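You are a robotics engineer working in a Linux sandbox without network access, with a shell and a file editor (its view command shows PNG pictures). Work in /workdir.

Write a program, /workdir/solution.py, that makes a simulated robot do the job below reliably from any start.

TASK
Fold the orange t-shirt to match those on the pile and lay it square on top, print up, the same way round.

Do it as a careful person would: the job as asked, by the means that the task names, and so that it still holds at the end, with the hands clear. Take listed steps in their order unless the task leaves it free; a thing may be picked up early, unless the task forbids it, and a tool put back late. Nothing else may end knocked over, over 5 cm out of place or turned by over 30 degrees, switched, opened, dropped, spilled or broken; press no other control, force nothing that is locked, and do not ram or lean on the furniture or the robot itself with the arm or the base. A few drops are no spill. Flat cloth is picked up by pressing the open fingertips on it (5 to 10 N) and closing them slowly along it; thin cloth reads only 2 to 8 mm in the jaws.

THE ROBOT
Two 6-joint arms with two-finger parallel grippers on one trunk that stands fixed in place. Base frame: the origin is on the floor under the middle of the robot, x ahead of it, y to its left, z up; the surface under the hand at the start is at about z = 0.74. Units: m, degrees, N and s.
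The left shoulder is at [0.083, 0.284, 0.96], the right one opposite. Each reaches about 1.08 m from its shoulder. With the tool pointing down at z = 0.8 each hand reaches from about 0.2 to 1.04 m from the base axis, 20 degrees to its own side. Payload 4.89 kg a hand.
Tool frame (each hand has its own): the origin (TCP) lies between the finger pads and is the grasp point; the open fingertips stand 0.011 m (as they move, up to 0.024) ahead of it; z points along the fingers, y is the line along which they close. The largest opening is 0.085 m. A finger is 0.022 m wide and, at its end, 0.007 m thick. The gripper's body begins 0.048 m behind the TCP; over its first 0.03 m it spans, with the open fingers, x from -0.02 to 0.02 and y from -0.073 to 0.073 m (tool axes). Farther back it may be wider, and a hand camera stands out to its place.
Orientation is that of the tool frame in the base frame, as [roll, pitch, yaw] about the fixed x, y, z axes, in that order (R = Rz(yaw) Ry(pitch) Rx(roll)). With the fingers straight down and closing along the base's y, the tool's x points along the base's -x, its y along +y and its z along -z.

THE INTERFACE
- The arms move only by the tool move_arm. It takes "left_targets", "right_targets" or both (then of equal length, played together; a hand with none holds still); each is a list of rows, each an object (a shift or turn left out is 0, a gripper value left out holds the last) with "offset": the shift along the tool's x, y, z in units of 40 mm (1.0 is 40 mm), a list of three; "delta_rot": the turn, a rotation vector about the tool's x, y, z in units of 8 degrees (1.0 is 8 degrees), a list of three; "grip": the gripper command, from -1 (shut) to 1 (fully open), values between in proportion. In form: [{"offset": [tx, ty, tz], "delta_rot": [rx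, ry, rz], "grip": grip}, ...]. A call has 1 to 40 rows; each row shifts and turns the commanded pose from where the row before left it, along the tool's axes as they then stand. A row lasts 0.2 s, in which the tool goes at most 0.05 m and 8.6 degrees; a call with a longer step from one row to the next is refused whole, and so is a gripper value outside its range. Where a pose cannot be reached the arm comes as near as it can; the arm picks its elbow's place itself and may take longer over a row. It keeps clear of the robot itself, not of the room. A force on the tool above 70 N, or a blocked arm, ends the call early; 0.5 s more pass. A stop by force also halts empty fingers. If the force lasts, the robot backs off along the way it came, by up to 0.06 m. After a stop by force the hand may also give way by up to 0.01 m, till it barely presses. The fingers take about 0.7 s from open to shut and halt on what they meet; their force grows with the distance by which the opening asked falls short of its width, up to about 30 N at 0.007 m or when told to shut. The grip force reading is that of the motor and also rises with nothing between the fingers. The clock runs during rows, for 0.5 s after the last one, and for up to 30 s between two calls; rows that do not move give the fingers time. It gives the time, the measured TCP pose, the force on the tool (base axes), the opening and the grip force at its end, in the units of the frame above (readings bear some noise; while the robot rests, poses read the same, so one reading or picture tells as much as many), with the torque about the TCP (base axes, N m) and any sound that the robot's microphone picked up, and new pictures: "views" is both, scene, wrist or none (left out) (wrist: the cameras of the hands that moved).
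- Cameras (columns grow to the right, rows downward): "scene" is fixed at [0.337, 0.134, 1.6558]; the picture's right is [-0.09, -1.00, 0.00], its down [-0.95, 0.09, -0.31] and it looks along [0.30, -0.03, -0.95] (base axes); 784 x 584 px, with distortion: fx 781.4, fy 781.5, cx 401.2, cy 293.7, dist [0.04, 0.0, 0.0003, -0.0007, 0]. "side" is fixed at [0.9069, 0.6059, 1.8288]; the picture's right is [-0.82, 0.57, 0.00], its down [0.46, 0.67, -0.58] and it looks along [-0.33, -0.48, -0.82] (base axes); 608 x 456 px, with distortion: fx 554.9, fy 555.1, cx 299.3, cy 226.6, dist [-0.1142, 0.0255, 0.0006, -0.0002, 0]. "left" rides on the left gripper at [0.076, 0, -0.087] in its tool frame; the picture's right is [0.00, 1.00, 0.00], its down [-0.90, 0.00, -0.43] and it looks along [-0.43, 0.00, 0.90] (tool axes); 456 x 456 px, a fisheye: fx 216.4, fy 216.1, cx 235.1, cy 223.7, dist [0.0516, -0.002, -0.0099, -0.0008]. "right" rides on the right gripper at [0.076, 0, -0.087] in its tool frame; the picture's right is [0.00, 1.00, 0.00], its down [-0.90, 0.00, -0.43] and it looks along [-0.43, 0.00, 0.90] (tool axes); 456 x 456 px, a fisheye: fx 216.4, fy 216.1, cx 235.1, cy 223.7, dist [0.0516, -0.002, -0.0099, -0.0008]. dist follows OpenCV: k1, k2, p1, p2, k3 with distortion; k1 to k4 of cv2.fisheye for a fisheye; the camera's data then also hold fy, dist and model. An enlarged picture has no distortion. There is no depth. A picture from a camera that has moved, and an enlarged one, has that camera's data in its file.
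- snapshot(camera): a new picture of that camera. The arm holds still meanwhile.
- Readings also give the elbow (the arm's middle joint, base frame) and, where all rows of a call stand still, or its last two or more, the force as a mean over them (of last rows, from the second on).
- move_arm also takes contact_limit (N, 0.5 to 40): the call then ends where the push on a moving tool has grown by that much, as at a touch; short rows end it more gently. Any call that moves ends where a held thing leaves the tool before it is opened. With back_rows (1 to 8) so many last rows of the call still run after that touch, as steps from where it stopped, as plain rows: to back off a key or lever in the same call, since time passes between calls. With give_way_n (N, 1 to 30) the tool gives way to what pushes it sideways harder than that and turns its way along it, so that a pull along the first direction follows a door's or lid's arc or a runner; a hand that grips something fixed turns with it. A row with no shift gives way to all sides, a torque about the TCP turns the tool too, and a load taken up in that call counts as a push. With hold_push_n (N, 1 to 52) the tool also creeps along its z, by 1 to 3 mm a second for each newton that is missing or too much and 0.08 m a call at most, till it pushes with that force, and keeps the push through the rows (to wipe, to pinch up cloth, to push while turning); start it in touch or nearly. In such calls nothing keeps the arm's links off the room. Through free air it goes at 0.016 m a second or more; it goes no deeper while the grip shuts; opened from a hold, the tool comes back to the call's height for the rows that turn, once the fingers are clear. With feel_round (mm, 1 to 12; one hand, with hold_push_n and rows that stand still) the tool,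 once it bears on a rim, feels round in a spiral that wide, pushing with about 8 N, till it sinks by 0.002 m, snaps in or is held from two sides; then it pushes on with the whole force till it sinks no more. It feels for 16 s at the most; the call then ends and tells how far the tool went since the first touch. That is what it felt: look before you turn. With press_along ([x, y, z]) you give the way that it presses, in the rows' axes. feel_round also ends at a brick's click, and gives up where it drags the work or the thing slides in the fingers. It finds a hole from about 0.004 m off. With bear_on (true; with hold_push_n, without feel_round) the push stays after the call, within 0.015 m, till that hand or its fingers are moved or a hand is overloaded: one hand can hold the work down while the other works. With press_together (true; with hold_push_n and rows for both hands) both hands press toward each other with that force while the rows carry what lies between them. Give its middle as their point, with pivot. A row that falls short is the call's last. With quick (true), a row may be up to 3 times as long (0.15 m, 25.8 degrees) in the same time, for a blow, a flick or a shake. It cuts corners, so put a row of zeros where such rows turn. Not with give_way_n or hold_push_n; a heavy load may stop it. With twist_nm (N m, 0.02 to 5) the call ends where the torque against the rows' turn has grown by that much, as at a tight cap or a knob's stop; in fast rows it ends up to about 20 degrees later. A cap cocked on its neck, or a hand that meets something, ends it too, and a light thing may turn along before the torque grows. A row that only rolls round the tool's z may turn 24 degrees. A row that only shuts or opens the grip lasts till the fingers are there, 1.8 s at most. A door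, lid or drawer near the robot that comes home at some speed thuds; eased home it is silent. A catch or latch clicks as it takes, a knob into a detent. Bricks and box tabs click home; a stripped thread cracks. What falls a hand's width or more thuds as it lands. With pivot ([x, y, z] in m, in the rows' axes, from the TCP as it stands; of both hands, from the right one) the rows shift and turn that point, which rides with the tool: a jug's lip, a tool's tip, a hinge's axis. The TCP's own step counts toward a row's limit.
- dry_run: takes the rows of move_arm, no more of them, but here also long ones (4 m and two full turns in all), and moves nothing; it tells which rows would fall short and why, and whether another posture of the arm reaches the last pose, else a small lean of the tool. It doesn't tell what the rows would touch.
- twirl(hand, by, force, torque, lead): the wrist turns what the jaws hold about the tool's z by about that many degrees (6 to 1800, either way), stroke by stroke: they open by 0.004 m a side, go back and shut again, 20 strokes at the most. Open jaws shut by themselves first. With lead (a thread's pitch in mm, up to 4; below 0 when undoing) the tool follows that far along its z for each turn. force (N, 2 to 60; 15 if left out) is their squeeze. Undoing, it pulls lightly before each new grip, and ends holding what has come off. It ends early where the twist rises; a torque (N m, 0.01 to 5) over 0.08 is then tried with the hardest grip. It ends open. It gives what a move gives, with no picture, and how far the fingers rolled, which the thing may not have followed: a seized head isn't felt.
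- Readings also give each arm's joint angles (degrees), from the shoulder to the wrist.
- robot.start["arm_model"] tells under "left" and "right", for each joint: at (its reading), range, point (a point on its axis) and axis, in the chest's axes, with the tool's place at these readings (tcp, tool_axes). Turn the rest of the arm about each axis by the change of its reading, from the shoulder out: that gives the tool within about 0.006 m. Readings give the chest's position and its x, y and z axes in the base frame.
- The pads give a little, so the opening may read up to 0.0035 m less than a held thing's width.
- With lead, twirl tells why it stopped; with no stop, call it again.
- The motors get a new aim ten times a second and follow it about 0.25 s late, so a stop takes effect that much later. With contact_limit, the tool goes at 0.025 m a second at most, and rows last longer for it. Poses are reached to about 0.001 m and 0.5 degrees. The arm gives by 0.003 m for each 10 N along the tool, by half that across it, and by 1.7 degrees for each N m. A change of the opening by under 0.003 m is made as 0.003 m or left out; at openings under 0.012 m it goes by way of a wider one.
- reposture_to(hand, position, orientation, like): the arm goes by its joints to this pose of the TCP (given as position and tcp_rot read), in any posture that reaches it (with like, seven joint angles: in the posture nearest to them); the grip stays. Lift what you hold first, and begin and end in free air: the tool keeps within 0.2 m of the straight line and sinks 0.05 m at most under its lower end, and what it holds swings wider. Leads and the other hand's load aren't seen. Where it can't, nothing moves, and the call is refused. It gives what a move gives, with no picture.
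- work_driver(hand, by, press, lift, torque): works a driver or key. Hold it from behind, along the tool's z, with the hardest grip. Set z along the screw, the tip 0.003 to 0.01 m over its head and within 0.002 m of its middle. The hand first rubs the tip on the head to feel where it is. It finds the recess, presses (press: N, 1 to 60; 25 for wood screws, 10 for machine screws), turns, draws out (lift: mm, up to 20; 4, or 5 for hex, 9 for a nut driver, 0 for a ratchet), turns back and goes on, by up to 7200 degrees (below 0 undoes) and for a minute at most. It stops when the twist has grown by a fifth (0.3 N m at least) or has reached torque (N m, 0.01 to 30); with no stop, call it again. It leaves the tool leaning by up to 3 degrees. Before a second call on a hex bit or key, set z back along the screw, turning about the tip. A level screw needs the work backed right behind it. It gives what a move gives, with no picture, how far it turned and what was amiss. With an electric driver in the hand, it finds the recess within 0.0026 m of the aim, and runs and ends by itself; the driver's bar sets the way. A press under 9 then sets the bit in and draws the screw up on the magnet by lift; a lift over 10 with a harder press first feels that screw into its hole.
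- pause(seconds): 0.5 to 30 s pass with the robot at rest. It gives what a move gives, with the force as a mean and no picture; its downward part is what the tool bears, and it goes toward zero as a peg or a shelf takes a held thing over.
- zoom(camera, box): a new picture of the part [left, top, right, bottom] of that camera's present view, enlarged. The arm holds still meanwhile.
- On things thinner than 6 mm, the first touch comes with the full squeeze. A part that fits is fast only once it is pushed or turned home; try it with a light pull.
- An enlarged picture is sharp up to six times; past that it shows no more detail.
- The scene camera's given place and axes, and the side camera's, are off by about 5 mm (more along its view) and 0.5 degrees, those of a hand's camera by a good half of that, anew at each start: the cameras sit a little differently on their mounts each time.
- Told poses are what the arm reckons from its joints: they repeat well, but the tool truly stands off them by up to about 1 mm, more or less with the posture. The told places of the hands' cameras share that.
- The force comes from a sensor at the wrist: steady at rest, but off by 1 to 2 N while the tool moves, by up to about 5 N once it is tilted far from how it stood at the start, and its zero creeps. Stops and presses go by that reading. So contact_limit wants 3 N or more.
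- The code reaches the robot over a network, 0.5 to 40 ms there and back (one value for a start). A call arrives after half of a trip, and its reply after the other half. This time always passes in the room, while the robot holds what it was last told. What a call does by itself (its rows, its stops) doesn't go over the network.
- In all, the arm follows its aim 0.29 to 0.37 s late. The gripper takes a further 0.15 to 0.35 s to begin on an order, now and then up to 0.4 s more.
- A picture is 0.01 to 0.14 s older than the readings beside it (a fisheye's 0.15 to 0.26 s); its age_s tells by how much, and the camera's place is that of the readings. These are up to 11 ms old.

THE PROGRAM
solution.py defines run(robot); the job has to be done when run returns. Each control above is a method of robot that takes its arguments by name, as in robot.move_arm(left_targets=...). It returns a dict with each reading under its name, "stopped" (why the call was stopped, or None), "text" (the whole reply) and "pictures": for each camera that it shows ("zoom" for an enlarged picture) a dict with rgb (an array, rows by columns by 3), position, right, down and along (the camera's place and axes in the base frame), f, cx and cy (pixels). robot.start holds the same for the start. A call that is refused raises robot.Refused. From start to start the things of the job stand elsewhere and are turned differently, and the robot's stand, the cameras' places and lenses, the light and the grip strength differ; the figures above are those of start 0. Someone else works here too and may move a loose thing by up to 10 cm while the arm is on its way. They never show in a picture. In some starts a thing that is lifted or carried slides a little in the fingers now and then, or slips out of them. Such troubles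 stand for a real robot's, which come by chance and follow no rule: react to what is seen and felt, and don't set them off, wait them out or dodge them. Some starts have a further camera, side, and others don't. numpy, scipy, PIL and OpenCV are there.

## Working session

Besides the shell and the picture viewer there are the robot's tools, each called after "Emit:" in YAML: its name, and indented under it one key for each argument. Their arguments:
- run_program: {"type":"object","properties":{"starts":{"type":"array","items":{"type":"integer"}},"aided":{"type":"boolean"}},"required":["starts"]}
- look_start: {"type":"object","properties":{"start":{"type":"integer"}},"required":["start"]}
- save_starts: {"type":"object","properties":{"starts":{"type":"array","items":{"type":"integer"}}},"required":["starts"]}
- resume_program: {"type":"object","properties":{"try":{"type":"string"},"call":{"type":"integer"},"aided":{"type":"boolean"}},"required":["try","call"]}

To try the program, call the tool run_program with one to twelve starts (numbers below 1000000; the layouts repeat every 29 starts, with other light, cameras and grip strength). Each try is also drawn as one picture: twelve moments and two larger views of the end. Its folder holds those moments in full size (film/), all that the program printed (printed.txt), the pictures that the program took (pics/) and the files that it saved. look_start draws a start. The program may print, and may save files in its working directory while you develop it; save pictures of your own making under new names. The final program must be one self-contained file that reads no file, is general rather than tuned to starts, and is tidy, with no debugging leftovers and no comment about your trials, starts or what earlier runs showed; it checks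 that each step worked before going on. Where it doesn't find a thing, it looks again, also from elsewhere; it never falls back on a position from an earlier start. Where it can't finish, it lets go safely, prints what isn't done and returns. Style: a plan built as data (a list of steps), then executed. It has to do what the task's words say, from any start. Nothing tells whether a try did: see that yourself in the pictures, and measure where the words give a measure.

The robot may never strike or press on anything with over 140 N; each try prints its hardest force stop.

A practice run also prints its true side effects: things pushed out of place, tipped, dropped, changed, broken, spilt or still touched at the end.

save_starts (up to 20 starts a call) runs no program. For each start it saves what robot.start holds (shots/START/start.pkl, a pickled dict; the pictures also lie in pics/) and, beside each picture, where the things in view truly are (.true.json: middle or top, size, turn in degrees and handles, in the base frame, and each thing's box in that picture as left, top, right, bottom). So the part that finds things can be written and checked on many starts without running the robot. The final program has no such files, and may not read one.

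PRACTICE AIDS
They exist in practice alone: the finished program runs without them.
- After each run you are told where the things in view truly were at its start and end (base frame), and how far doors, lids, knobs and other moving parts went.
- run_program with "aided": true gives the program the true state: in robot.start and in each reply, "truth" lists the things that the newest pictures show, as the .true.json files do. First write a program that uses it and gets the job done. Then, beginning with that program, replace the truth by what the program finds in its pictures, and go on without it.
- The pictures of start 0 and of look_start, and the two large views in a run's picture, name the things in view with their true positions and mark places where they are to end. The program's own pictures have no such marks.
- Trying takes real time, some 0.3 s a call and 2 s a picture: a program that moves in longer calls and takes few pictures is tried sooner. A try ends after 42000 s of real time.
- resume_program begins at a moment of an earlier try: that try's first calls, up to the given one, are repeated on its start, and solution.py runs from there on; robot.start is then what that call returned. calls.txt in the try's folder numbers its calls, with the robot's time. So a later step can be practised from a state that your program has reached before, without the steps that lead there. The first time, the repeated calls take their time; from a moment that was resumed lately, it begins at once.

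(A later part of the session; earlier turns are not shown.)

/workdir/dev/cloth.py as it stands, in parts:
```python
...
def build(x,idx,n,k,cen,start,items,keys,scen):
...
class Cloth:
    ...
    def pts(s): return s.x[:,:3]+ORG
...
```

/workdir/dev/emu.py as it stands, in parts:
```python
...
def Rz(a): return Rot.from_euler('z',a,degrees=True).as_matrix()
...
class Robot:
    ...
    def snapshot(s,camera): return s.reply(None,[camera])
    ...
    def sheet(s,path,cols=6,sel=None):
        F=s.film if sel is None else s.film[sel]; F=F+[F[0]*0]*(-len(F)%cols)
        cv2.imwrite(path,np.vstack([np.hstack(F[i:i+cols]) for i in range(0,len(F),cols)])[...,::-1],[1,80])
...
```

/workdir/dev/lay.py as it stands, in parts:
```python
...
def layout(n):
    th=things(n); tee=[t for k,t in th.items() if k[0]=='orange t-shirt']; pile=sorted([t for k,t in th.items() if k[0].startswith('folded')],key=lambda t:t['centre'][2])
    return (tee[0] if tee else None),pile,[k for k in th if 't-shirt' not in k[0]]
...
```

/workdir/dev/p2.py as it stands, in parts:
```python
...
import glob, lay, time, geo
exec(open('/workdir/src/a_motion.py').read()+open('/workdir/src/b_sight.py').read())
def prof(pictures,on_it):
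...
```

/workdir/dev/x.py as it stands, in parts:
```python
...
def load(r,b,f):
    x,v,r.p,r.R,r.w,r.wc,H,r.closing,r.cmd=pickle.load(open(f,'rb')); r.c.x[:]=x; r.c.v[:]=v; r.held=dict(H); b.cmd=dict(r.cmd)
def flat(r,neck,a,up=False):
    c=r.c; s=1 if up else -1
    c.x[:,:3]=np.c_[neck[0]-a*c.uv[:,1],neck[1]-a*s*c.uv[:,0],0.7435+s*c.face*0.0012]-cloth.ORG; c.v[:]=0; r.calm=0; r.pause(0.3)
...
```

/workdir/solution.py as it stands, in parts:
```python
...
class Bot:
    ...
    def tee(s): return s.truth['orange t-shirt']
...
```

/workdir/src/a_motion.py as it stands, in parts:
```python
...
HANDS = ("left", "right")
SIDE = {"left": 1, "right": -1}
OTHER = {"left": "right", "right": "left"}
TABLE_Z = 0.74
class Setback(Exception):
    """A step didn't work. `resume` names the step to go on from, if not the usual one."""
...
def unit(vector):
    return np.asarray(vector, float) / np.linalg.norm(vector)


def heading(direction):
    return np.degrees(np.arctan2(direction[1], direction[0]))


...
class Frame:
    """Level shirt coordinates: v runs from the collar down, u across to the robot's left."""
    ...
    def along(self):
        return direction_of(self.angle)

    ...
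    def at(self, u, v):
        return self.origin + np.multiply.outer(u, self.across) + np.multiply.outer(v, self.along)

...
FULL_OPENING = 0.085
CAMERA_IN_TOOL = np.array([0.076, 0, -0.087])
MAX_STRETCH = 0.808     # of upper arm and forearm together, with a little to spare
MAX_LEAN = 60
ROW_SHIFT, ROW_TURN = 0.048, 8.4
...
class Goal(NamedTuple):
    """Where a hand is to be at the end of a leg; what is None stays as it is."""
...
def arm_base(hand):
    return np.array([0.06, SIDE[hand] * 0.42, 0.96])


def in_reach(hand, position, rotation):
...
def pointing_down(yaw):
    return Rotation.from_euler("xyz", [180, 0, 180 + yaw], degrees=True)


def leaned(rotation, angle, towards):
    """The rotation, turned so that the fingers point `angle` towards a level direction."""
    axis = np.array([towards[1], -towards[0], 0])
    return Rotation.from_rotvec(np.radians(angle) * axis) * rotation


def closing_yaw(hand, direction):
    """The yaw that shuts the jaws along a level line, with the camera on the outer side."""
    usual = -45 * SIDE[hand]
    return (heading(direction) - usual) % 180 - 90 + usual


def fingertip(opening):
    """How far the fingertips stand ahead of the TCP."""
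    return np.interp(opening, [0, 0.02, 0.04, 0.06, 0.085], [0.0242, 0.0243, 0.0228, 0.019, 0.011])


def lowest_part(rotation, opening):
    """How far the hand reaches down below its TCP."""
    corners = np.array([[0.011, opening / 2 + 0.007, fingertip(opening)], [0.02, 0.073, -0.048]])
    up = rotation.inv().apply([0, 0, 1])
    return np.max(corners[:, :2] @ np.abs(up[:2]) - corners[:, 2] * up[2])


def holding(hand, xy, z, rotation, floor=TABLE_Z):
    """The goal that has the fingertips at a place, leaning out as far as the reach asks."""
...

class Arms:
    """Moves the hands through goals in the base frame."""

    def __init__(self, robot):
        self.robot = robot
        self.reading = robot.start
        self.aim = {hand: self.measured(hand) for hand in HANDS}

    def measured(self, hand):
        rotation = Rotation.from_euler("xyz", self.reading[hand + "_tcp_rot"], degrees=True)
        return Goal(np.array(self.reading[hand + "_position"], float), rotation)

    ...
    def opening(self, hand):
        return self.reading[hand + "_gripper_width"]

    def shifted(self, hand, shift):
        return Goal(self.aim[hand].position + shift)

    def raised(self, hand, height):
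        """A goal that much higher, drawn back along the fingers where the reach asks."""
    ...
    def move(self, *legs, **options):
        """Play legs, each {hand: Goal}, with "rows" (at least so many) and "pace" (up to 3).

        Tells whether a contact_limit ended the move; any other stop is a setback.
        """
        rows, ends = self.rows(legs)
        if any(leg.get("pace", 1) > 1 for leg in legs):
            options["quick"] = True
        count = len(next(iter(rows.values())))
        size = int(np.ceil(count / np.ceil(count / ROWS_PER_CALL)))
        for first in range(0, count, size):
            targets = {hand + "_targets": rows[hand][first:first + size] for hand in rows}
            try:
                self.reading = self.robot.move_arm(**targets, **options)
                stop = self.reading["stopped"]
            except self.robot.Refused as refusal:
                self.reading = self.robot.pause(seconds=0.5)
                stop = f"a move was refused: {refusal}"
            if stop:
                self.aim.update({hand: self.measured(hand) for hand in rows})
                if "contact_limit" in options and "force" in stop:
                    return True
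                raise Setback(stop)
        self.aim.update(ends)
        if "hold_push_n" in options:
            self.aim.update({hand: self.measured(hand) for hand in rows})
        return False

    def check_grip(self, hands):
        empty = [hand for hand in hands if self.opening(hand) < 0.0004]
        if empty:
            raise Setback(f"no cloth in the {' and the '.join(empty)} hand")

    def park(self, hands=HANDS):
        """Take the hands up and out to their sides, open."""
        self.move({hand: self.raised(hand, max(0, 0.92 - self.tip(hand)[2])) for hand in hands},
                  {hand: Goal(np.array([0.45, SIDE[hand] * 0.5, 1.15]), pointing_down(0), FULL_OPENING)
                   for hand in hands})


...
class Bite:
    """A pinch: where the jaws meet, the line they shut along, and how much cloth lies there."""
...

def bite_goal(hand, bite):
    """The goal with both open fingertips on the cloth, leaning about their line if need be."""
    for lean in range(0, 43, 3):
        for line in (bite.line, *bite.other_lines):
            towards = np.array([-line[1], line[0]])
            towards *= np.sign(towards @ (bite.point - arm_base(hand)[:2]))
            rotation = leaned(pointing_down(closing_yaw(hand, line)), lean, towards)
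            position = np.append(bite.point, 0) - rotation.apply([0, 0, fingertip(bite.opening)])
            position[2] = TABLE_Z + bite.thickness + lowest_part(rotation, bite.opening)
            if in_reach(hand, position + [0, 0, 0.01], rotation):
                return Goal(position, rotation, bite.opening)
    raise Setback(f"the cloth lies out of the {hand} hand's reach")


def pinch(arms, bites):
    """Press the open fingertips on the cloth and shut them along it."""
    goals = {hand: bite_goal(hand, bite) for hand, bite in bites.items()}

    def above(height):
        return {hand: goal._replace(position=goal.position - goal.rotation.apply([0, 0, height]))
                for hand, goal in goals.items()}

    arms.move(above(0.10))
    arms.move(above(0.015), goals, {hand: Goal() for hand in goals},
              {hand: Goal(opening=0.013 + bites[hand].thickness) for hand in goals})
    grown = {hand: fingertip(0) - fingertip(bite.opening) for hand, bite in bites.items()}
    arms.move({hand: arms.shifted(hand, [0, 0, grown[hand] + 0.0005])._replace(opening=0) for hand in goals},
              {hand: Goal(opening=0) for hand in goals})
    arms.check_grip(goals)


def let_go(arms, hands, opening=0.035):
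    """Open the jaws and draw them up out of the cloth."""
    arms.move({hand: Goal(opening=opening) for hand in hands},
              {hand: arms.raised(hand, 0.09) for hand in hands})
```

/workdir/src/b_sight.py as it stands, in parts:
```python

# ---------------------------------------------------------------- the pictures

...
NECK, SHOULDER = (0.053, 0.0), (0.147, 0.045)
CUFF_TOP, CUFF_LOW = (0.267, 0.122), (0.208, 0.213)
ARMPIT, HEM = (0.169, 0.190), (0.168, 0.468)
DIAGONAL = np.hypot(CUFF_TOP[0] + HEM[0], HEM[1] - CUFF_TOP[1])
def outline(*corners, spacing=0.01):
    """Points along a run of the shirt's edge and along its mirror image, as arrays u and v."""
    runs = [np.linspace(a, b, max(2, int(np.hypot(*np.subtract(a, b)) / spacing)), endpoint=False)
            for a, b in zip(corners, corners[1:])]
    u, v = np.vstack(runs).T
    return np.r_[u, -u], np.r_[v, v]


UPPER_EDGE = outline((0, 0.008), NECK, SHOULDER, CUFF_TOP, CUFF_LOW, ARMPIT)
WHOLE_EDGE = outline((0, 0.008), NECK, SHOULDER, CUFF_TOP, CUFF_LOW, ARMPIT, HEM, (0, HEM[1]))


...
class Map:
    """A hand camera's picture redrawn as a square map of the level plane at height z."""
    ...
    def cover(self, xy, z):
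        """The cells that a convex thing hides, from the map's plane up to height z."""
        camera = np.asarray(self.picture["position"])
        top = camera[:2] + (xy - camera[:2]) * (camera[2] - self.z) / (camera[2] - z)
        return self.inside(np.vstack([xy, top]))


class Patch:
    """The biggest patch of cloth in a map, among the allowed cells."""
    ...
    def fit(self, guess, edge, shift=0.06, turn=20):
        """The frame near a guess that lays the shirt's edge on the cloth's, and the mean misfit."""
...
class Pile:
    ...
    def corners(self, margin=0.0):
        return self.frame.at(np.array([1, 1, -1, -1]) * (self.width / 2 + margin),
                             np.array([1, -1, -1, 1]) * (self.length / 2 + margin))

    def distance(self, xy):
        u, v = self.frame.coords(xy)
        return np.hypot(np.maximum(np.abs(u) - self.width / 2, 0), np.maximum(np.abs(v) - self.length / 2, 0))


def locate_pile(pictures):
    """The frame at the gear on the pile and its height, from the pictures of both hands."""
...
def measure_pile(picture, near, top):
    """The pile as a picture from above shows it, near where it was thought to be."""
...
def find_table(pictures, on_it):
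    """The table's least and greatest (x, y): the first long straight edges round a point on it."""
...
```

```bash
cd /workdir; time python3 dev/t5.py
```

```text
real	3m1.075s
user	5m41.784s
sys	0m0.541s
```

View /workdir/view/a.jpg

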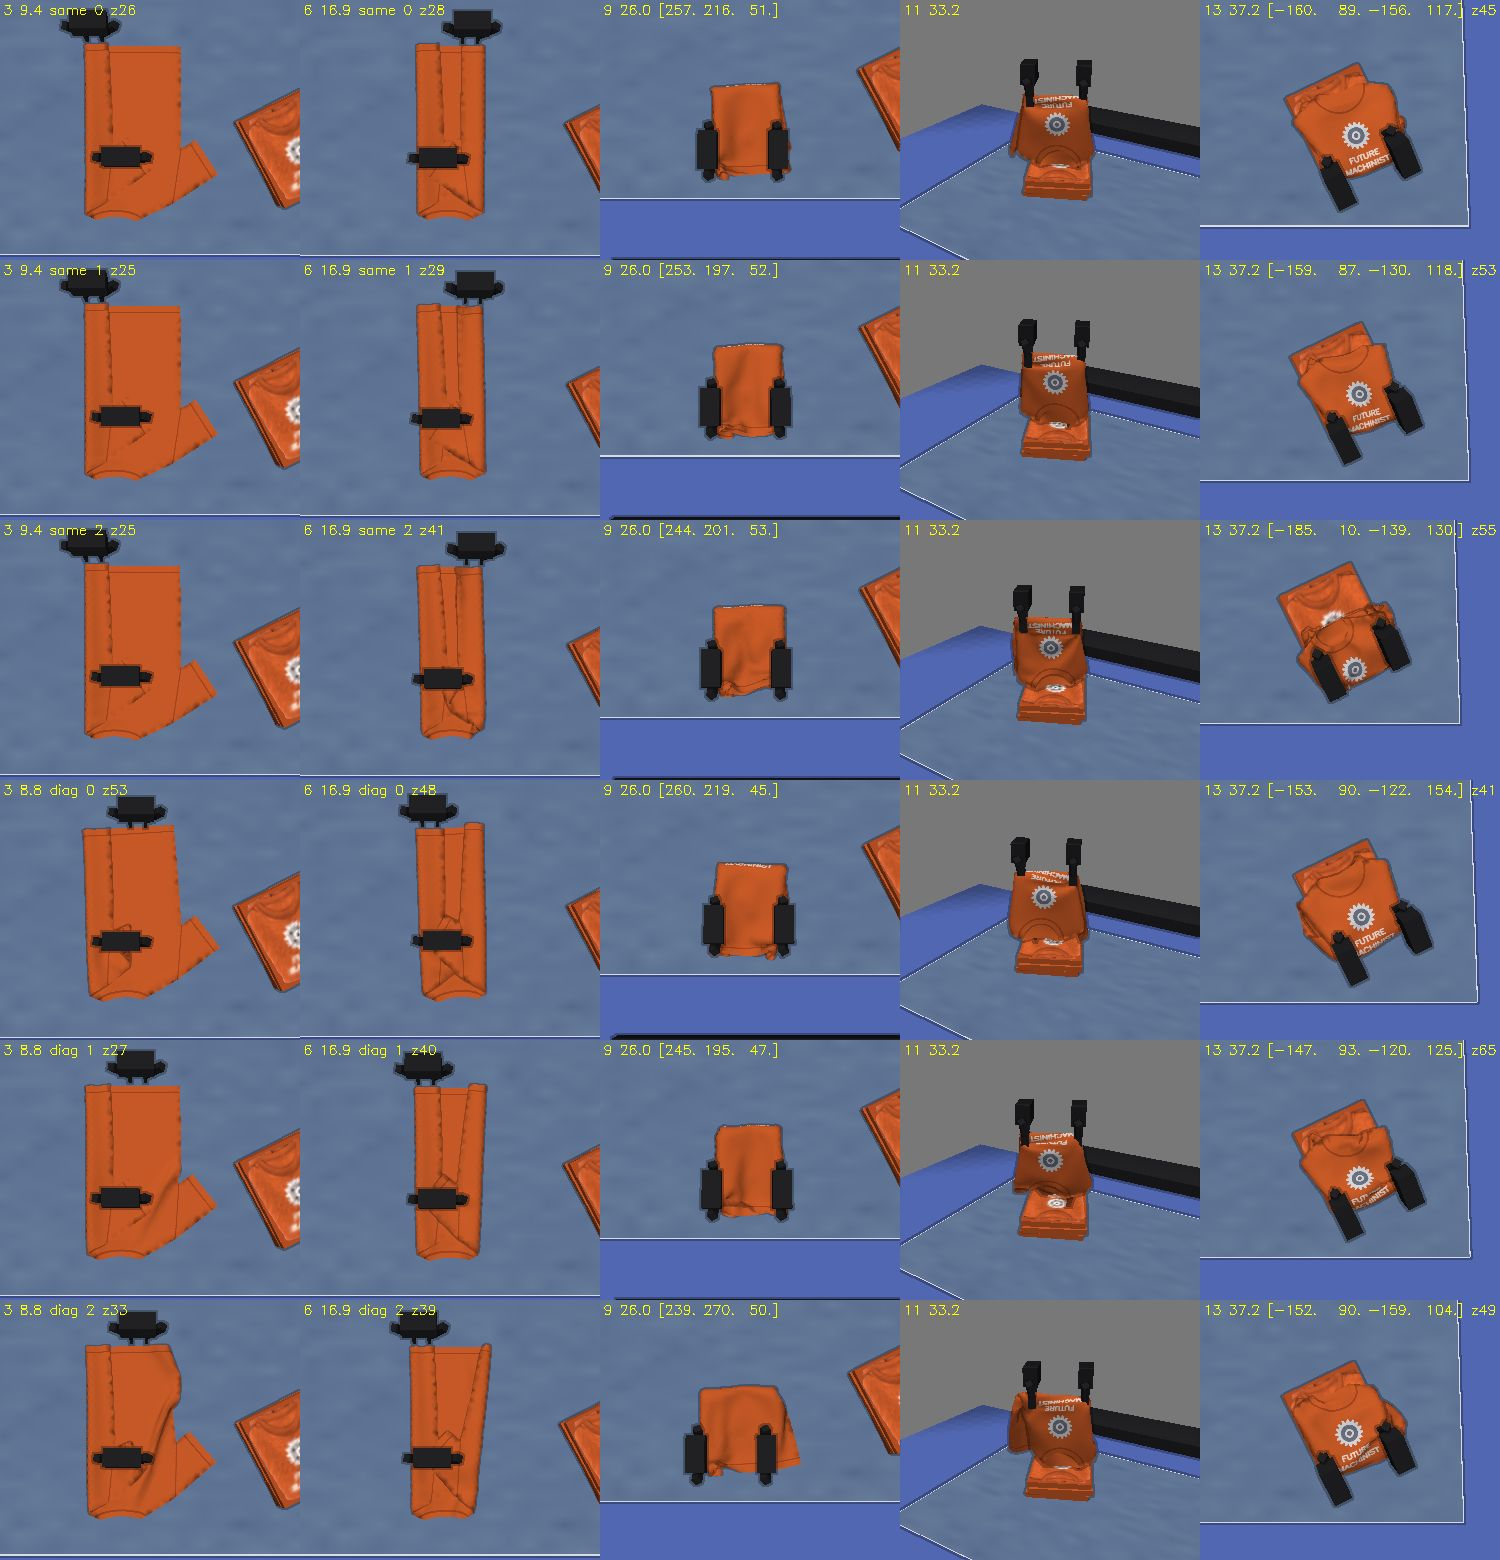

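```bash
cd /workdir; python3 - <<'EOF'
s=open('src/a_motion.py').read()
s=s.replace("MAX_LEAN = 60","MAX_LEAN = 80")
s=s.replace("usual = -45 * SIDE[hand]","usual = -60 * SIDE[hand]")
s=s.replace('''class Arms:
''','''def viewing(hand, xy, height):
    """The goal that has the hand's camera over a place, leaning out as far as the reach asks."""
    outward = unit(xy - arm_base(hand)[:2])
    for lean in range(0, MAX_LEAN + 1, 3):
        tilt = leaned(Rotation.identity(), lean, outward)
        rotation = tilt * pointing_down(0)
        position = np.append(xy, TABLE_Z) + tilt.apply([0, 0, height]) - rotation.apply(CAMERA_IN_TOOL)
        if in_reach(hand, position, rotation):
            return Goal(position, rotation, FULL_OPENING)
    return None


class Arms:
''')
s=s.replace('''        self.aim.update(ends)
        if "hold_push_n" in options:
            self.aim.update({hand: self.measured(hand) for hand in rows})
        return False
''','''        for hand, end in ends.items():
            in_the_air = end.position[2] > TABLE_Z + 0.1
            self.aim[hand] = end._replace(position=self.measured(hand).position) if in_the_air else end
        return False
''')
s=s.replace('''                  {hand: Goal(np.array([0.45, SIDE[hand] * 0.5, 1.15]), pointing_down(0), FULL_OPENING)
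                   for hand in hands})
''','''                  {**{hand: parked(hand) for hand in hands}, "pace": 2})
''')
s=s.replace('''def viewing(''','''def parked(hand):
    return Goal(np.array([0.45, SIDE[hand] * 0.52, 1.15]), pointing_down(0), FULL_OPENING)


def viewing(''')
i=s.index('def bite_goal')
s=s[:i]+'''def bite_goal(hand, bite):
    """The goal with both open fingertips on the cloth, leaning about their line if need be."""
    for lean in range(0, 43, 3):
        for line in (bite.line, *bite.other_lines):
            towards = np.array([-line[1], line[0]])
            towards *= np.sign(towards @ (bite.point - arm_base(hand)[:2]))
            rotation = leaned(pointing_down(closing_yaw(hand, line)), lean, towards)
            position = np.append(bite.point, 0) - rotation.apply([0, 0, fingertip(bite.opening)])
            position[2] = TABLE_Z + bite.thickness + lowest_part(rotation, bite.opening)
            if in_reach(hand, position + [0, 0, 0.01], rotation):
                return Goal(position, rotation, bite.opening)
    raise Setback(f"the cloth lies out of the {hand} hand's reach")


def pinch(arms, bites):
    """Press the open fingertips on the cloth and shut them along it. Gives the hands' yaws."""
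    goals = {hand: bite_goal(hand, bite) for hand, bite in bites.items()}

    def above(height):
        return {hand: goal._replace(position=goal.position - goal.rotation.apply([0, 0, height]))
                for hand, goal in goals.items()}

    arms.move({**above(0.11), "pace": 2})
    arms.move(above(0.015), goals, {hand: Goal() for hand in goals},
              {hand: Goal(opening=0.013 + 2 * bites[hand].thickness) for hand in goals})
    grown = {hand: fingertip(0) - fingertip(bite.opening) for hand, bite in bites.items()}
    arms.move({hand: arms.shifted(hand, [0, 0, grown[hand] + 0.0005])._replace(opening=0) for hand in goals},
              {hand: Goal(opening=0) for hand in goals})
    arms.check_grip(goals)
    return {hand: closing_yaw(hand, goal.rotation.apply([0, 1, 0])) for hand, goal in goals.items()}


def let_go(arms, hands, opening=0.035):
    """Open the jaws and draw them up out of the cloth."""
    arms.move({hand: Goal(opening=opening) for hand in hands},
              {hand: arms.raised(hand, 0.09) for hand in hands})
'''
open('src/a_motion.py','w').write(s)
s=open('src/b_sight.py').read()
s=s.replace('''WHOLE_EDGE = outline((0, 0.008), NECK, SHOULDER, CUFF_TOP, CUFF_LOW, ARMPIT, HEM, (0, HEM[1]))
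''','''BODY_EDGE = np.hstack([outline((0, 0.008), NECK, (0.11, 0.027)), outline((HEM[0], 0.27), HEM, (0, HEM[1]))])
''')
open('src/b_sight.py','w').write(s)
EOF
cat > src/c_job.py <<'EOF'


# ---------------------------------------------------------------- the job

class Job:
    """What is known of the table, the pile and the shirt."""

    def __init__(self, robot):
        self.robot = robot
        self.arms = Arms(robot)
        self.table = None       # its least and greatest (x, y)
        self.pile = None
        self.work = None        # the frame in which the shirt is to be folded
        self.shirt = None       # the frame in which it was last seen
        self.spot = None        # its middle
        self.first_tip = None   # a bite chosen for the next start from a tip
        self.pile_hand, self.free_hand = HANDS

    def look(self, hand, xy, height):
        """A picture from one hand's camera, with the other hand out of the way."""
        self.arms.move({hand: viewing(hand, xy, height), OTHER[hand]: parked(OTHER[hand]), "pace": 2},
                       {hand: Goal()})
        return self.picture(hand)

    def picture(self, hand):
        return self.robot.snapshot(camera=hand)["pictures"][hand]

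    def cloth(self, picture, xy, z=TABLE_Z + 0.004):
        """The loose shirt in a picture."""
        plane = Map(picture, xy, 0.45, z)
        patch = Patch(plane, ~plane.cover(self.pile.corners(0.012), self.pile.top))
        self.spot = patch.middle
        return patch

    def see(self, xy, height=0.52, z=TABLE_Z + 0.004):
        return self.cloth(self.look(self.free_hand, xy, height), xy, z)

    def see_pile(self, near, top):
        self.pile = measure_pile(self.look(self.pile_hand, near.origin, 0.42), near, top)


def held(frame, span, v, z, yaws, **more):
    """A leg with the fingertips of both hands level, `span` apart across a frame."""
    return {**{hand: holding(hand, frame.at(SIDE[hand] * span / 2, v), z, pointing_down(yaws[hand]))
               for hand in HANDS}, **more}


def pull_taut(arms, frame, most):
    """Draw the hands apart until the cloth between them is taut. Gives the span to keep."""
    def apart(by):
        return {hand: arms.shifted(hand, np.append(SIDE[hand] * by / 2 * frame.across, 0)) for hand in HANDS}

    def span():
        return np.linalg.norm(arms.tip("left") - arms.tip("right"))

    arms.move(apart(most - span()), contact_limit=3)
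    arms.check_grip(HANDS)
    return span() - 0.008


def arc(hand, start, end, yaw, land, points=8):
    """The goals that carry a pinched edge over a fold, to `land` above the table."""
    goals = []
    for part in np.linspace(0, 1, points + 1)[1:]:
        way = (1 - np.cos(np.pi * part)) / 2
        rise = 0.45 * np.sin(np.pi * part) + 0.55 * (1 - abs(2 * way - 1))
        z = TABLE_Z + part * land + 0.85 * rise * np.linalg.norm(end - start) / 2
        goals.append(holding(hand, start + way * (end - start), z, pointing_down(yaw)))
    return goals


def choose_work_frame(table, pile, free_hand):
    """Where the flat shirt lies on the table, clear of the pile and best within reach.

    Its collar points the other way than those on the pile, as it is turned over at the end.
    """
    u, v = outline((0, 0), SHOULDER, CUFF_TOP, CUFF_LOW, HEM, (0, HEM[1]), spacing=0.04)
    u, v = np.r_[u, 0.31 * SIDE[free_hand]], np.r_[v, 0.16]
    necks = np.dstack(np.meshgrid(np.arange(0.25, 1, 0.01), np.arange(-0.45, 0.45, 0.01))).reshape(-1, 1, 2)
    straight = 0 if pile.frame.along[0] < 0 else 180
    best, least = None, np.inf
    for turn in range(-25, 26, 5):
        frame = Frame(np.zeros(2), straight + turn)
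        points = necks + frame.at(u, v)
        off_table = np.maximum(table[0] - points, points - table[1]).max(axis=(1, 2))
        cost = 40 * np.maximum(off_table + 0.02, 0) + 3 * np.maximum(off_table + 0.08, 0) ** 2
        cost += 20 * np.maximum(0.07 - pile.distance(points).min(axis=1), 0) + 0.001 * abs(turn)
        for hand in HANDS:
            bites = necks + frame.at(SIDE[hand] * np.array([0.08, 0.08, 0]), np.array([0, HEM[1], 0.16]))
            reach = np.linalg.norm(bites - arm_base(hand)[:2], axis=2)
            cost += np.sum(12 * np.maximum(reach - 0.86, 0) ** 2 + 2 * (reach - 0.68) ** 2, axis=1)
        if cost.min() < least:
            best, least = Frame(necks[cost.argmin(), 0], frame.angle), cost.min()
    return best


def survey(job):
    """Find the pile, the table and the loose shirt, and choose where to work."""
    job.arms.move({hand: Goal(np.array([0.55, SIDE[hand] * 0.35, 1.3]), pointing_down(0), FULL_OPENING)
                   for hand in HANDS}, {"left": Goal()})
    pictures = {hand: job.picture(hand) for hand in HANDS}
    gear, top = locate_pile(list(pictures.values()))
    job.pile_hand, job.free_hand = HANDS if gear.origin[1] > 0 else HANDS[::-1]
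    job.see_pile(gear, top)
    job.cloth(pictures[job.free_hand], np.array([0.65, 0]))
    job.table = find_table(pictures.values(), (gear.origin + job.spot) / 2)
    job.table[1, 0] = min(job.table[1, 0], job.table[0, 0] + 0.75)
    job.work = choose_work_frame(job.table, job.pile, job.free_hand)


def take_tip(job):
    """Pinch the tip that sticks out farthest."""
    hand = job.free_hand
    if job.first_tip is None:
        cloth = job.see(job.spot, 0.45)
        offsets = cloth.points - cloth.middle
        tip, inward = cloth.tip(np.linalg.norm(offsets, axis=1) + 0.2 * SIDE[hand] * offsets[:, 1])
        job.first_tip = Bite(tip + 0.014 * inward, inward)
    bite, job.first_tip = job.first_tip, None
    pinch(job.arms, {hand: bite})


def take_opposite_tip(job):
    """Hang the shirt from the held tip, trail it onto the table and pinch its far end."""
    arms, hand, other = job.arms, job.free_hand, job.pile_hand
    down = pointing_down(closing_yaw(hand, job.work.across))

    def over(u, z):
        return {hand: holding(hand, job.work.at(SIDE[hand] * u, 0.16), z, down)}

    landing = job.work.at(-SIDE[hand] * 0.15, 0.16)
    arms.move({hand: arms.raised(hand, 0.2)}, over(-0.18, 1.39), {hand: Goal(), "rows": 2})
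    arms.move(over(-0.16, 1.33), over(0.07, 1.15), over(0.31, 0.92),)
    arms.check_grip([hand])
    arms.move({other: viewing(other, landing, 0.36), "pace": 2}, {other: Goal()})
    cloth = job.cloth(job.picture(other), landing)
    tip, inward = cloth.tip(np.linalg.norm(cloth.points - arms.tip(hand)[:2], axis=1))
    pinch(arms, {other: Bite(tip + 0.014 * inward, inward)})


def spread(job):
    """Stretch the shirt between its two tips and draw it down onto the table, shoulders first."""
    arms, work = job.arms, job.work
    yaws = {hand: closing_yaw(hand, work.across) for hand in HANDS}
    arms.move({job.pile_hand: arms.raised(job.pile_hand, 0.1)}, held(work, 0.45, 0.03, 1.13, yaws))
    span = pull_taut(arms, work, DIAGONAL + 0.02)
    arms.move(held(work, span, 0.03, 1.08, yaws), held(work, span, 0.33, 0.82, yaws),
              held(work, span, 0.41, 0.755, yaws))
    arms.check_grip(HANDS)
    let_go(arms, HANDS)
    cloth = job.see(work.at(0, 0.25))
    fits = []
    for sleeve_side in (1, -1):
        skew = np.degrees(np.arctan2(HEM[1] - CUFF_TOP[1], HEM[0] + CUFF_TOP[0]))
        turned = Frame(np.zeros(2), work.angle + sleeve_side * np.sign(work.along[0]) * -skew)
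        middle = turned.at(sleeve_side * (CUFF_TOP[0] - HEM[0]) / 2, (CUFF_TOP[1] + HEM[1]) / 2)
        fits.append(cloth.fit(Frame(work.at(0, 0.41) - middle, turned.angle), UPPER_EDGE))
    job.shirt, misfit = min(fits, key=lambda fit: fit[1])
    job.seen = cloth
    if misfit > 0.012:
        raise Setback("the shirt's shoulders don't lie open")


def shake_out(job):
    """Lift the shirt by its shoulders and throw it out flat."""
    arms, work, shirt = job.arms, job.work, job.shirt
    bites = {}
    for hand in HANDS:
        seam = unit(shirt.at(SIDE[hand] * SHOULDER[0], SHOULDER[1]) - shirt.at(SIDE[hand] * NECK[0], NECK[1]))
        inward = unit(shirt.along - seam * (seam @ shirt.along))
        edge = job.seen.edge(shirt.at(SIDE[hand] * 0.135, 0.039), -inward)
        if edge is None:
            raise Setback("a shoulder isn't to be seen")
        bites[hand] = Bite(edge + 0.013 * inward, shirt.along)
    yaws = pinch(arms, bites)
    yaws = {hand: yaw + (work.angle - shirt.angle + 180) % 360 - 180 for hand, yaw in yaws.items()}
    arms.move({hand: arms.raised(hand, 0.12) for hand in HANDS}, held(work, 0.23, 0.24, 1.26, yaws))
    span = pull_taut(arms, work, 0.33)
    far = next((v for v in np.arange(0.5, 0.3, -0.01) if all(held(work, span, v, 1.2, yaws).values())), 0.3)
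    arms.move(held(work, span, far - 0.25, 1.26, yaws),
              held(work, span, far, 1.2, yaws, pace=3), held(work, span, far, 1.09, yaws, pace=3),
              held(work, span, 0.26, 0.88, yaws, pace=2.3), held(work, span, 0.055, 0.755, yaws, pace=1.3))
    arms.check_grip(HANDS)
    let_go(arms, HANDS)
    job.seen = cloth = job.see(work.at(0, 0.23))
    job.shirt, misfit = cloth.fit(work, BODY_EDGE)
    if misfit > 0.009:
        raise Setback("the shirt doesn't lie flat")
    if cloth.print_area > 0.002:
        raise Setback("the shirt lies with its print up")


def fold_sides(job):
    """Draw each sleeve over to the middle, so that its side of the shirt folds in behind it."""
    arms, shirt = job.arms, job.shirt
    bites, ends = {}, {}
    for hand in HANDS:
        side = SIDE[hand]
        u = max(side * np.array(job.seen.sides(shirt, 0.17))) - 0.015
        bites[hand] = Bite(shirt.at(side * u, 0.17), shirt.across)
        ends[hand] = shirt.at(side * (job.pile.width + 0.03 - u), 0.17)
    yaws = pinch(arms, bites)
    for hand in HANDS:
        legs = [{hand: goal} for goal in arc(hand, bites[hand].point, ends[hand], yaws[hand], 0.014)]
        arms.move(*legs)
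        arms.check_grip([hand])
        arms.move({hand: Goal(opening=0.035)}, {hand: arms.raised(hand, 0.09)},
                  {hand: arms.shifted(hand, np.append(SIDE[hand] * 0.24 * shirt.across, 0.14)), "pace": 2})
    job.seen = cloth = job.see(shirt.at(0, 0.23), z=TABLE_Z + 0.008)
    vs = np.linspace(0.07, 0.42, 8)
    sides = np.array([cloth.sides(shirt, v) for v in vs])
    slope, offset = np.polyfit(vs, sides.mean(axis=1), 1)
    job.shirt = Frame(shirt.at(offset, 0), heading(shirt.along + slope * shirt.across))
    if np.max(np.abs(np.ptp(sides, axis=1) - job.pile.width)) > 0.04:
        raise Setback("the sides aren't folded in evenly")


def fold_hem(job):
    """Lay the hem over onto the shoulders."""
    arms, shirt, cloth = job.arms, job.shirt, job.seen
    collar = np.mean([cloth.ends(shirt, u)[0] for u in (-0.06, -0.05, 0.05, 0.06)])
    bites, ends = {}, {}
    for hand in HANDS:
        u = SIDE[hand] * (max(SIDE[hand] * np.array(cloth.sides(shirt, collar + 0.43))) - 0.025)
        point = shirt.at(u, cloth.ends(shirt, u)[1] - 0.015)
        outward = unit(point - arm_base(hand)[:2])
        bites[hand] = Bite(point, shirt.along, 0.04, 0.002, (np.array([-outward[1], outward[0]]),))
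        ends[hand] = shirt.at(SIDE[hand] * abs(u), collar + 0.04)
    yaws = pinch(arms, bites)
    arcs = [arc(hand, bites[hand].point, ends[hand], yaws[hand], 0.022) for hand in HANDS]
    arms.move(*[dict(zip(HANDS, goals)) for goals in zip(*arcs)])
    arms.check_grip(HANDS)
    let_go(arms, HANDS)


def take_bundle(job):
    """Pinch all the layers at the two corners of the collar end."""
    shirt = job.shirt
    job.see_pile(job.pile.frame, job.pile.top)
    cloth = job.see(shirt.at(0, 0.12), 0.4, TABLE_Z + 0.012)
    right, left = np.median([cloth.sides(shirt, v) for v in np.linspace(0.06, 0.19, 5)], axis=0)
    collar, fold = np.median([cloth.ends(shirt, u) for u in np.linspace(-0.06, 0.06, 7)], axis=0)
    if abs(left - right - job.pile.width) > 0.03 or abs(fold - collar - job.pile.length) > 0.03:
        raise Setback("the folded shirt isn't the size of those on the pile")
    job.shirt = shirt = Frame(shirt.at((left + right) / 2, collar), shirt.angle)
    job.span, job.length = left - right - 0.056, fold - collar
    bites = {}
    for hand in HANDS:
        u = SIDE[hand] * job.span / 2
        bites[hand] = Bite(shirt.at(u, cloth.ends(shirt, u)[0] + 0.02), shirt.along, 0.06, 0.003)
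    job.yaws = pinch(job.arms, bites)


def stack(job):
    """Turn the folded shirt over like a page, carry it to the pile and lay it on top."""
    arms, shirt, pile, span = job.arms, job.shirt, job.pile, job.span
    hanging = job.length - 0.02
    turn = (pile.frame.angle - shirt.angle) % 360 - 180
    yaws = {hand: yaw + turn for hand, yaw in job.yaws.items()}
    top, fold = pile.top + 0.01, pile.length / 2
    arms.move(held(shirt, span, 0.08, 0.89, job.yaws), held(shirt, span, 0.2, 0.99, job.yaws),
              held(shirt, span, 0.22, top + hanging + 0.04, job.yaws))
    arms.move(held(pile.frame, span, fold + 0.005, top + hanging + 0.04, yaws), {"left": Goal()})
    arms.check_grip(HANDS)
    arms.move(held(pile.frame, span, fold + 0.005, top + hanging, yaws),
              held(pile.frame, span, 0.03, top + 0.135, yaws),
              held(pile.frame, span, -0.05, top + 0.075, yaws),
              held(pile.frame, span, 0.02 - fold, top + 0.018, yaws))
    let_go(arms, HANDS, 0.06)


def check_stack(job):
    """See that the shirt lies square on the pile with its print up."""
    job.look(job.pile_hand, job.pile.frame.origin, 0.42)
    job.arms.park()


class Step(NamedTuple):
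    name: str
    act: Callable
    resume: str     # the step to go on from when this one fails


PLAN = [
    Step("survey the table", survey, "survey the table"),
    Step("take a tip", take_tip, "take a tip"),
    Step("take the opposite tip", take_opposite_tip, "take a tip"),
    Step("spread the shirt", spread, "take a tip"),
    Step("shake it out", shake_out, "take a tip"),
    Step("fold the sides in", fold_sides, "take a tip"),
    Step("fold the hem up", fold_hem, "take a tip"),
    Step("take the folded shirt", take_bundle, "take a tip"),
    Step("lay it on the pile", stack, "take a tip"),
    Step("check the pile", check_stack, "take a tip"),
]
MAX_SETBACKS = 8


def put_down(job):
    """Lay down whatever is held, on the free part of the table, and take the hands away."""
    arms = job.arms
    holders = [hand for hand in HANDS if arms.opening(hand) < 0.02]
    if holders:
        let_go(arms, holders)
    arms.park()


def run(robot):
    job = Job(robot)
    names = [step.name for step in PLAN]
    index = setbacks = 0
    while index < len(PLAN):
        step = PLAN[index]
        try:
            step.act(job)
            index += 1
        except Setback as setback:
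            print(f"Couldn't {step.name}: {setback}.")
            put_down(job)
            setbacks += 1
            if setbacks > MAX_SETBACKS:
                print("Not done: " + ", ".join(names[index:]) + ".")
                return
            index = names.index(setback.resume or step.resume)
    print("The shirt is folded and lies on the pile.")
EOF
cat > src/z_dev.py <<'EOF'


# ---- development only
import time as _t, pickle as _pk
_LOG=open('log.txt','w'); _T0=_t.time(); _N=[0,0]
def log(*a): print(*a,file=_LOG,flush=True)
def _r(x,n=3): return np.round(np.asarray(x,float),n).tolist()
class _Rob:
    def __init__(s,r): s.r=r; s.start=r.start; s.Refused=r.Refused; s.t=0
    def __getattr__(s,k):
        f=getattr(s.r,k)
        def g(**kw):
            d=f(**kw); _N[0]+=1
            if k=='move_arm':
                s.t=d['time']; hs=[h for h in HANDS if h+'_targets' in kw]
                log(f"#{_N[0]} [{_t.time()-_T0:.0f}] t={d['time']:.1f} n={len(kw[hs[0]+'_targets'])}",*[f"{h[0].upper()} {_r(d[h+'_position'])} F{_r(d[h+'_wrist_force'],0)} w{d[h+'_gripper_width']*1e3:.1f}/{d[h+'_grasp_force']:.0f}" for h in hs],(d['stopped'] or '')[:70])
                for x in d['text'].split('\n'):
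                    if x and not x.startswith(('left','right','chest','time','stopped','done','truth')): log('     >',x[:200])
            else: log(f'#{_N[0]} {k} {kw}')
            for t in d.get('truth') or []:
                if t['name']=='orange t-shirt' and k=='snapshot': log('     tee',t['own_corners'],t['neck'],t['top_z'])
            return d
        return g
_MAPS=[]
def _save(plane,name,pts=(),mask=None):
    im=(plane.rgb*(0.45+0.55*plane.seen[...,None])).astype('u1').copy()
    if mask is not None: cv2.drawContours(im,cv2.findContours(mask.astype('u1'),cv2.RETR_LIST,cv2.CHAIN_APPROX_NONE)[0],-1,(255,255,0),1)
    for P,c in pts:
        for p in np.reshape(P,(-1,2)): cv2.circle(im,tuple(int(round(x)) for x in ((p-plane.corner)/plane.cell)[::-1]),1 if len(np.reshape(P,(-1,2)))>4 else 3,c,-1)
    im=np.ascontiguousarray(im[::-1,::-1]); cv2.imwrite(name,im[...,::-1])
_cloth=Job.cloth
def _c(self,*a,**k):
    p=_cloth(self,*a,**k); p.name=f'm{_N[0]:03d}_{_STEP[0]}.png'; p.pts=[]; _MAPS[:]=[p]; _save(p.plane,p.name); log('     area %.4f print %.4f'%(p.area,p.print_area),_r(p.middle)); return p
Job.cloth=_c
_fit=Patch.fit
def _f(self,guess,edge,*a,**k):
    fr,m=_fit(self,guess,edge,*a,**k); log('     fit',_r(guess.origin),round(guess.angle),'->',_r(fr.origin),round(fr.angle,1),'misfit %.4f'%m)
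    if hasattr(self,'pts') and m<getattr(self,'best',9): self.best=m; self.pts=[(fr.at(*edge),(0,255,0))]; _save(self.plane,self.name,self.pts)
    return fr,m
Patch.fit=_f
_pinch=pinch
def pinch(arms,bites,*a,**k):
    log('     bites',{h:(_r(b.point),round(heading(b.line))) for h,b in bites.items()})
    if _MAPS: p=_MAPS[0]; p.pts+=[(b.point,(0,255,255)) for b in bites.values()]; _save(p.plane,p.name,p.pts)
    return _pinch(arms,bites,*a,**k)
_STEP=['']; V={}
def _wrap(f):
    def g(job):
        _STEP[0]=f.__name__; log('==',f.__name__); _N[1]+=1
        if job.robot.t>V.get('tmax',400) or f.__name__==V.get('stop'): raise SystemExit
        try: f(job)
        except Setback as e: log('SETBACK',f.__name__,e,e.resume); raise
        if f.__name__=='survey': log('     work',_r(job.work.origin),job.work.angle,'table',_r(job.table),'pile',_r(job.pile.frame.origin),round(job.pile.frame.angle),_r([job.pile.width,job.pile.length,job.pile.top]))
    return g
_run=run
def run(robot):
    global MAX_SETBACKS
    V.update(KEYS.get(str(round(float(robot.start['pictures']['scene']['position'][0]),4)),KEYS.get('*',{}))); log('variant',V)
    MAX_SETBACKS=V.get('setbacks',MAX_SETBACKS); globals().update({k:v for k,v in V.items() if k.isupper()})
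    PLAN[:]=[s._replace(act=_wrap(globals()[V.get(s.act.__name__,s.act.__name__)])) for s in PLAN]
    try: _run(_Rob(robot))
    except SystemExit: log('cut')
    except Exception:
        import traceback; log(traceback.format_exc()); print('CRASH')
EOF
cat > dev/build.py <<'EOF'
"""build.py OUT 'dict of start->variant' [extra files]"""
import sys,pickle,os
def source(variants,extra=()):
    K={}
    for n,v in variants.items():
        if n=='*': K[n]=v; continue
        st=pickle.load(open(f'/workdir/shots/{n}/start.pkl','rb')); k=str(round(float(st['pictures']['scene']['position'][0]),4)); assert k not in K; K[k]={**variants.get('*',{}),**v}
    return ''.join(open(f'/workdir/src/{f}.py').read() for f in ('a_motion','b_sight','c_job',*extra,'z_dev'))+f'KEYS={K!r}\n'
if __name__=='__main__': open('/workdir/solution.py','w').write(source(eval(sys.argv[1]),sys.argv[2:]))
EOF
cat > dev/go.py <<'EOF'
"""go.py 'variant' start[:paramset] ... : whole program in the emulator"""
import sys,os; sys.path.insert(0,'/workdir/dev'); os.environ['OMP_NUM_THREADS']='1'
import numpy as np, cv2, emu, build, shutil, io, contextlib
P=[dict(B=1e-5,mu=0.3,mut=0.35),dict(B=6e-6,mu=0.45,mut=0.5,drag=2.5),dict(B=2e-5,mu=0.5,mut=0.6)]
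def job(a):
    n,k=(list(map(int,a.split(':')))+[0])[:2]; d=f'/tmp/e/{n}_{k}'; shutil.rmtree(d,True); os.makedirs(d); os.chdir(d)
    V=eval(sys.argv[1]); r=emu.Robot(n,aided=True,params=P[k],heap=8); g={}; o=io.StringIO()
    with contextlib.redirect_stdout(o):
        exec(build.source({'*':V},V.get('extra',())),g); g['run'](r)
    X=r.c.pts()[:,:2]-r.pl[-1]['centre'][:2]; L=X@emu.Rz(r.pl[-1]['yaw'])[:2,:2]; r.frame('end'); r.sheet(d+'/film.jpg',6)
    return f'{a} awake {r.awake:.0f} t {r.t:.0f} box {np.r_[L.min(0),L.max(0)].round(3)}\n'+o.getvalue()
if __name__=='__main__':
    import multiprocessing as mp
    with mp.Pool(2) as p:
        for x in p.imap(job,sys.argv[2:]): print(x,flush=True)
EOF
sed -i 's/^EDGE=.*/EDGE={0:.396,1:.186,2:.499,3:.447,4:.34,5:.356,6:.19,7:.548,8:.448,9:.351,10:.496,11:.446,13:.19,14:.498,15:.497,16:.349,18:.445,19:.186,21:.244,22:.193,23:.19,24:.35,25:.502,26:.29,27:.2,28:.40}/' dev/emu.py
cat > dev/p3.py <<'EOF'
import sys; sys.path.insert(0,'/workdir/dev')
import glob, lay, time, geo
exec(''.join(open(f'/workdir/src/{f}.py').read() for f in ('a_motion','b_sight','c_job')))
R=sorted(glob.glob('/workdir/runs/00[78]_start*'),key=lambda s:int(s.split('start')[1]))
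for r in R:
    n=int(r.split('start')[1]); tee,P,_=lay.layout(n); pics=[geo.load(f'{r}/pics/001_{h}') for h in HANDS]
    g,top=locate_pile(pics); pile=measure_pile(geo.load(glob.glob(r+'/pics/002_*.png')[0][:-4]),g,top); tab=find_table(pics,(g.origin+tee['centre'][:2])/2); tab[1,0]=min(tab[1,0],tab[0,0]+.75)
    H='left' if g.origin[1]<0 else 'right'; t=time.time(); w=choose_work_frame(tab,pile,H); t=time.time()-t
    j=Job.__new__(Job); j.pile=pile; c=j.cloth(geo.load(f'{r}/pics/006_{H}'),np.array(tee['centre'][:2])); o=c.points-c.middle; tip,inw=c.tip(np.linalg.norm(o,axis=1)+.2*SIDE[H]*o[:,1])
    print(n,w.origin.round(2),w.angle,'pile',round(pile.frame.angle),'clear %.3f'%pile.distance(w.at(*UPPER_EDGE)).min(),'hem',[round(float(np.linalg.norm(w.at(SIDE[h]*.08,.455)-arm_base(h)[:2])),2) for h in HANDS],'neck',[round(float(np.linalg.norm(w.at(SIDE[h]*.08,0)-arm_base(h)[:2])),2) for h in HANDS],'tip err',((tip-tee['own_corners'][3][:2])*1e3).round(),'%.1f'%t)
EOF
python3 dev/p3.py
```

```text
0 [0.43 0.2 ] -20 pile 153 clear 0.100 hem [0.88, 0.86] neck [0.42, 0.64] tip err [-9.  3.] 0.3
1 [0.77 0.01] 205 pile 29 clear 0.070 hem [0.59, 0.37] neck [0.76, 0.83] tip err [13.  5.] 0.3
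2 [0.55 0.19] -25 pile 174 clear 0.305 hem [1.0, 0.93] neck [0.55, 0.7] tip err [-6.  3.] 0.2
3 [0.48 0.16] -20 pile 168 clear 0.081 hem [0.94, 0.89] neck [0.48, 0.64] tip err [-6. -7.] 0.3
4 [0.42 0.2 ] -25 pile 192 clear 0.124 hem [0.87, 0.82] neck [0.42, 0.64] tip err [-13.  -3.] 0.2
5 [0.42 0.26] -25 pile 196 clear 0.172 hem [0.85, 0.85] neck [0.4, 0.69] tip err [-5. -1.] 0.2
6 [ 0.78 -0.09] 205 pile 334 clear 0.074 hem [0.69, 0.35] neck [0.81, 0.8] tip err [ 5. -0.] 0.3
7 [0.57 0.15] -20 pile 153 clear 0.169 hem [1.03, 0.97] neck [0.57, 0.69] tip err [-12.  -3.] 0.3
8 [0.49 0.21] -25 pile 159 clear 0.122 hem [0.94, 0.89] neck [0.48, 0.68] tip err [-6.  2.] 0.3
9 [0.43 0.28] -25 pile 204 clear 0.215 hem [0.86, 0.87] neck [0.41, 0.71] tip err [-13.   5.] 0.3
10 [0.54 0.19] -25 pile 189 clear 0.214 hem [0.99, 0.93] neck [0.54, 0.7] tip err [-11.   5.] 0.3
11 [0.49 0.29] -25 pile 180 clear 0.148 hem [0.91, 0.92] neck [0.47, 0.75] tip err [-12.   6.] 0.2
13 [0.79 0.05] 205 pile 356 clear 0.071 hem [0.57, 0.41] neck [0.76, 0.86] tip err [12. -5.] 0.3
14 [0.54 0.19] -25 pile 196 clear 0.230 hem [0.99, 0.93] neck [0.54, 0.7] tip err [-12.  -1.] 0.3
15 [0.53 0.16] -20 pile 165 clear 0.097 hem [0.99, 0.94] neck [0.53, 0.67] tip err [-10.   4.] 0.3
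16 [0.42 0.28] -25 pile 169 clear 0.085 hem [0.85, 0.86] neck [0.4, 0.71] tip err [-16.  -5.] 0.3
18 [0.47 0.12] -15 pile 158 clear 0.100 hem [0.93, 0.9] neck [0.48, 0.6] tip err [-12.  -5.] 0.3
19 [ 0.78 -0.07] 205 pile 353 clear 0.070 hem [0.67, 0.35] neck [0.8, 0.8] tip err [ 8. -5.] 0.3
21 [ 0.78 -0.04] 205 pile 14 clear 0.069 hem [0.64, 0.36] neck [0.79, 0.81] tip err [ 7. -5.] 0.3
22 [0.79 0.05] 205 pile 23 clear 0.077 hem [0.57, 0.41] neck [0.76, 0.86] tip err [11. -3.] 0.3
23 [0.79 0.04] 205 pile 348 clear 0.076 hem [0.57, 0.4] neck [0.76, 0.86] tip err [ 7. -9.] 0.3
25 [0.55 0.19] -25 pile 170 clear 0.193 hem [1.0, 0.93] neck [0.55, 0.7] tip err [-13.  -2.] 0.3Traceback (most recent call last):
  File "/workdir/dev/p3.py", line 9, in <module>
    j=Job.__new__(Job); j.pile=pile; c=j.cloth(geo.load(f'{r}/pics/006_{H}'),np.array(tee['centre'][:2])); o=c.points-c.middle; tip,inw=c.tip(np.linalg.norm(o,axis=1)+.2*SIDE[H]*o[:,1])
                                               ~~~~~~~~^^^^^^^^^^^^^^^^^^^^^
  File "/workdir/dev/geo.py", line 3, in load
    d=json.load(open(path+'.json')); d['rgb']=cv2.imread(path+'.png')[...,::-1]
                ~~~~^^^^^^^^^^^^^^
FileNotFoundError: [Errno 2] No such file or directory: '/workdir/runs/008_start26/pics/006_left.json'
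```

```bash
cd /workdir; time python3 dev/go.py "dict(setbacks=0)" 26 6; tail -5 /tmp/e/26_0/log.txt /tmp/e/6_0/log.txt; cp /tmp/e/26_0/film.jpg view/a.jpg
```

```text
26 awake 37 t 54 box [-0.643 -0.054 -0.116  0.499]
  !! call 16 t=31.6 right part 7 touches pile
Couldn't shake it out: the shirt lies with its print up.
Not done: shake it out, fold the sides in, fold the hem up, take the folded shirt, lay it on the pile, check the pile.

6 awake 30 t 41 box [-1.24  -0.629 -0.837 -0.321]
Couldn't spread the shirt: the shirt isn't to be seen.
Not done: spread the shirt, shake it out, fold the sides in, fold the hem up, take the folded shirt, lay it on the pile, check the pile.

real	0m59.138s
user	1m54.693s
sys	0m0.444s
tail: option used in invalid context -- 5
```

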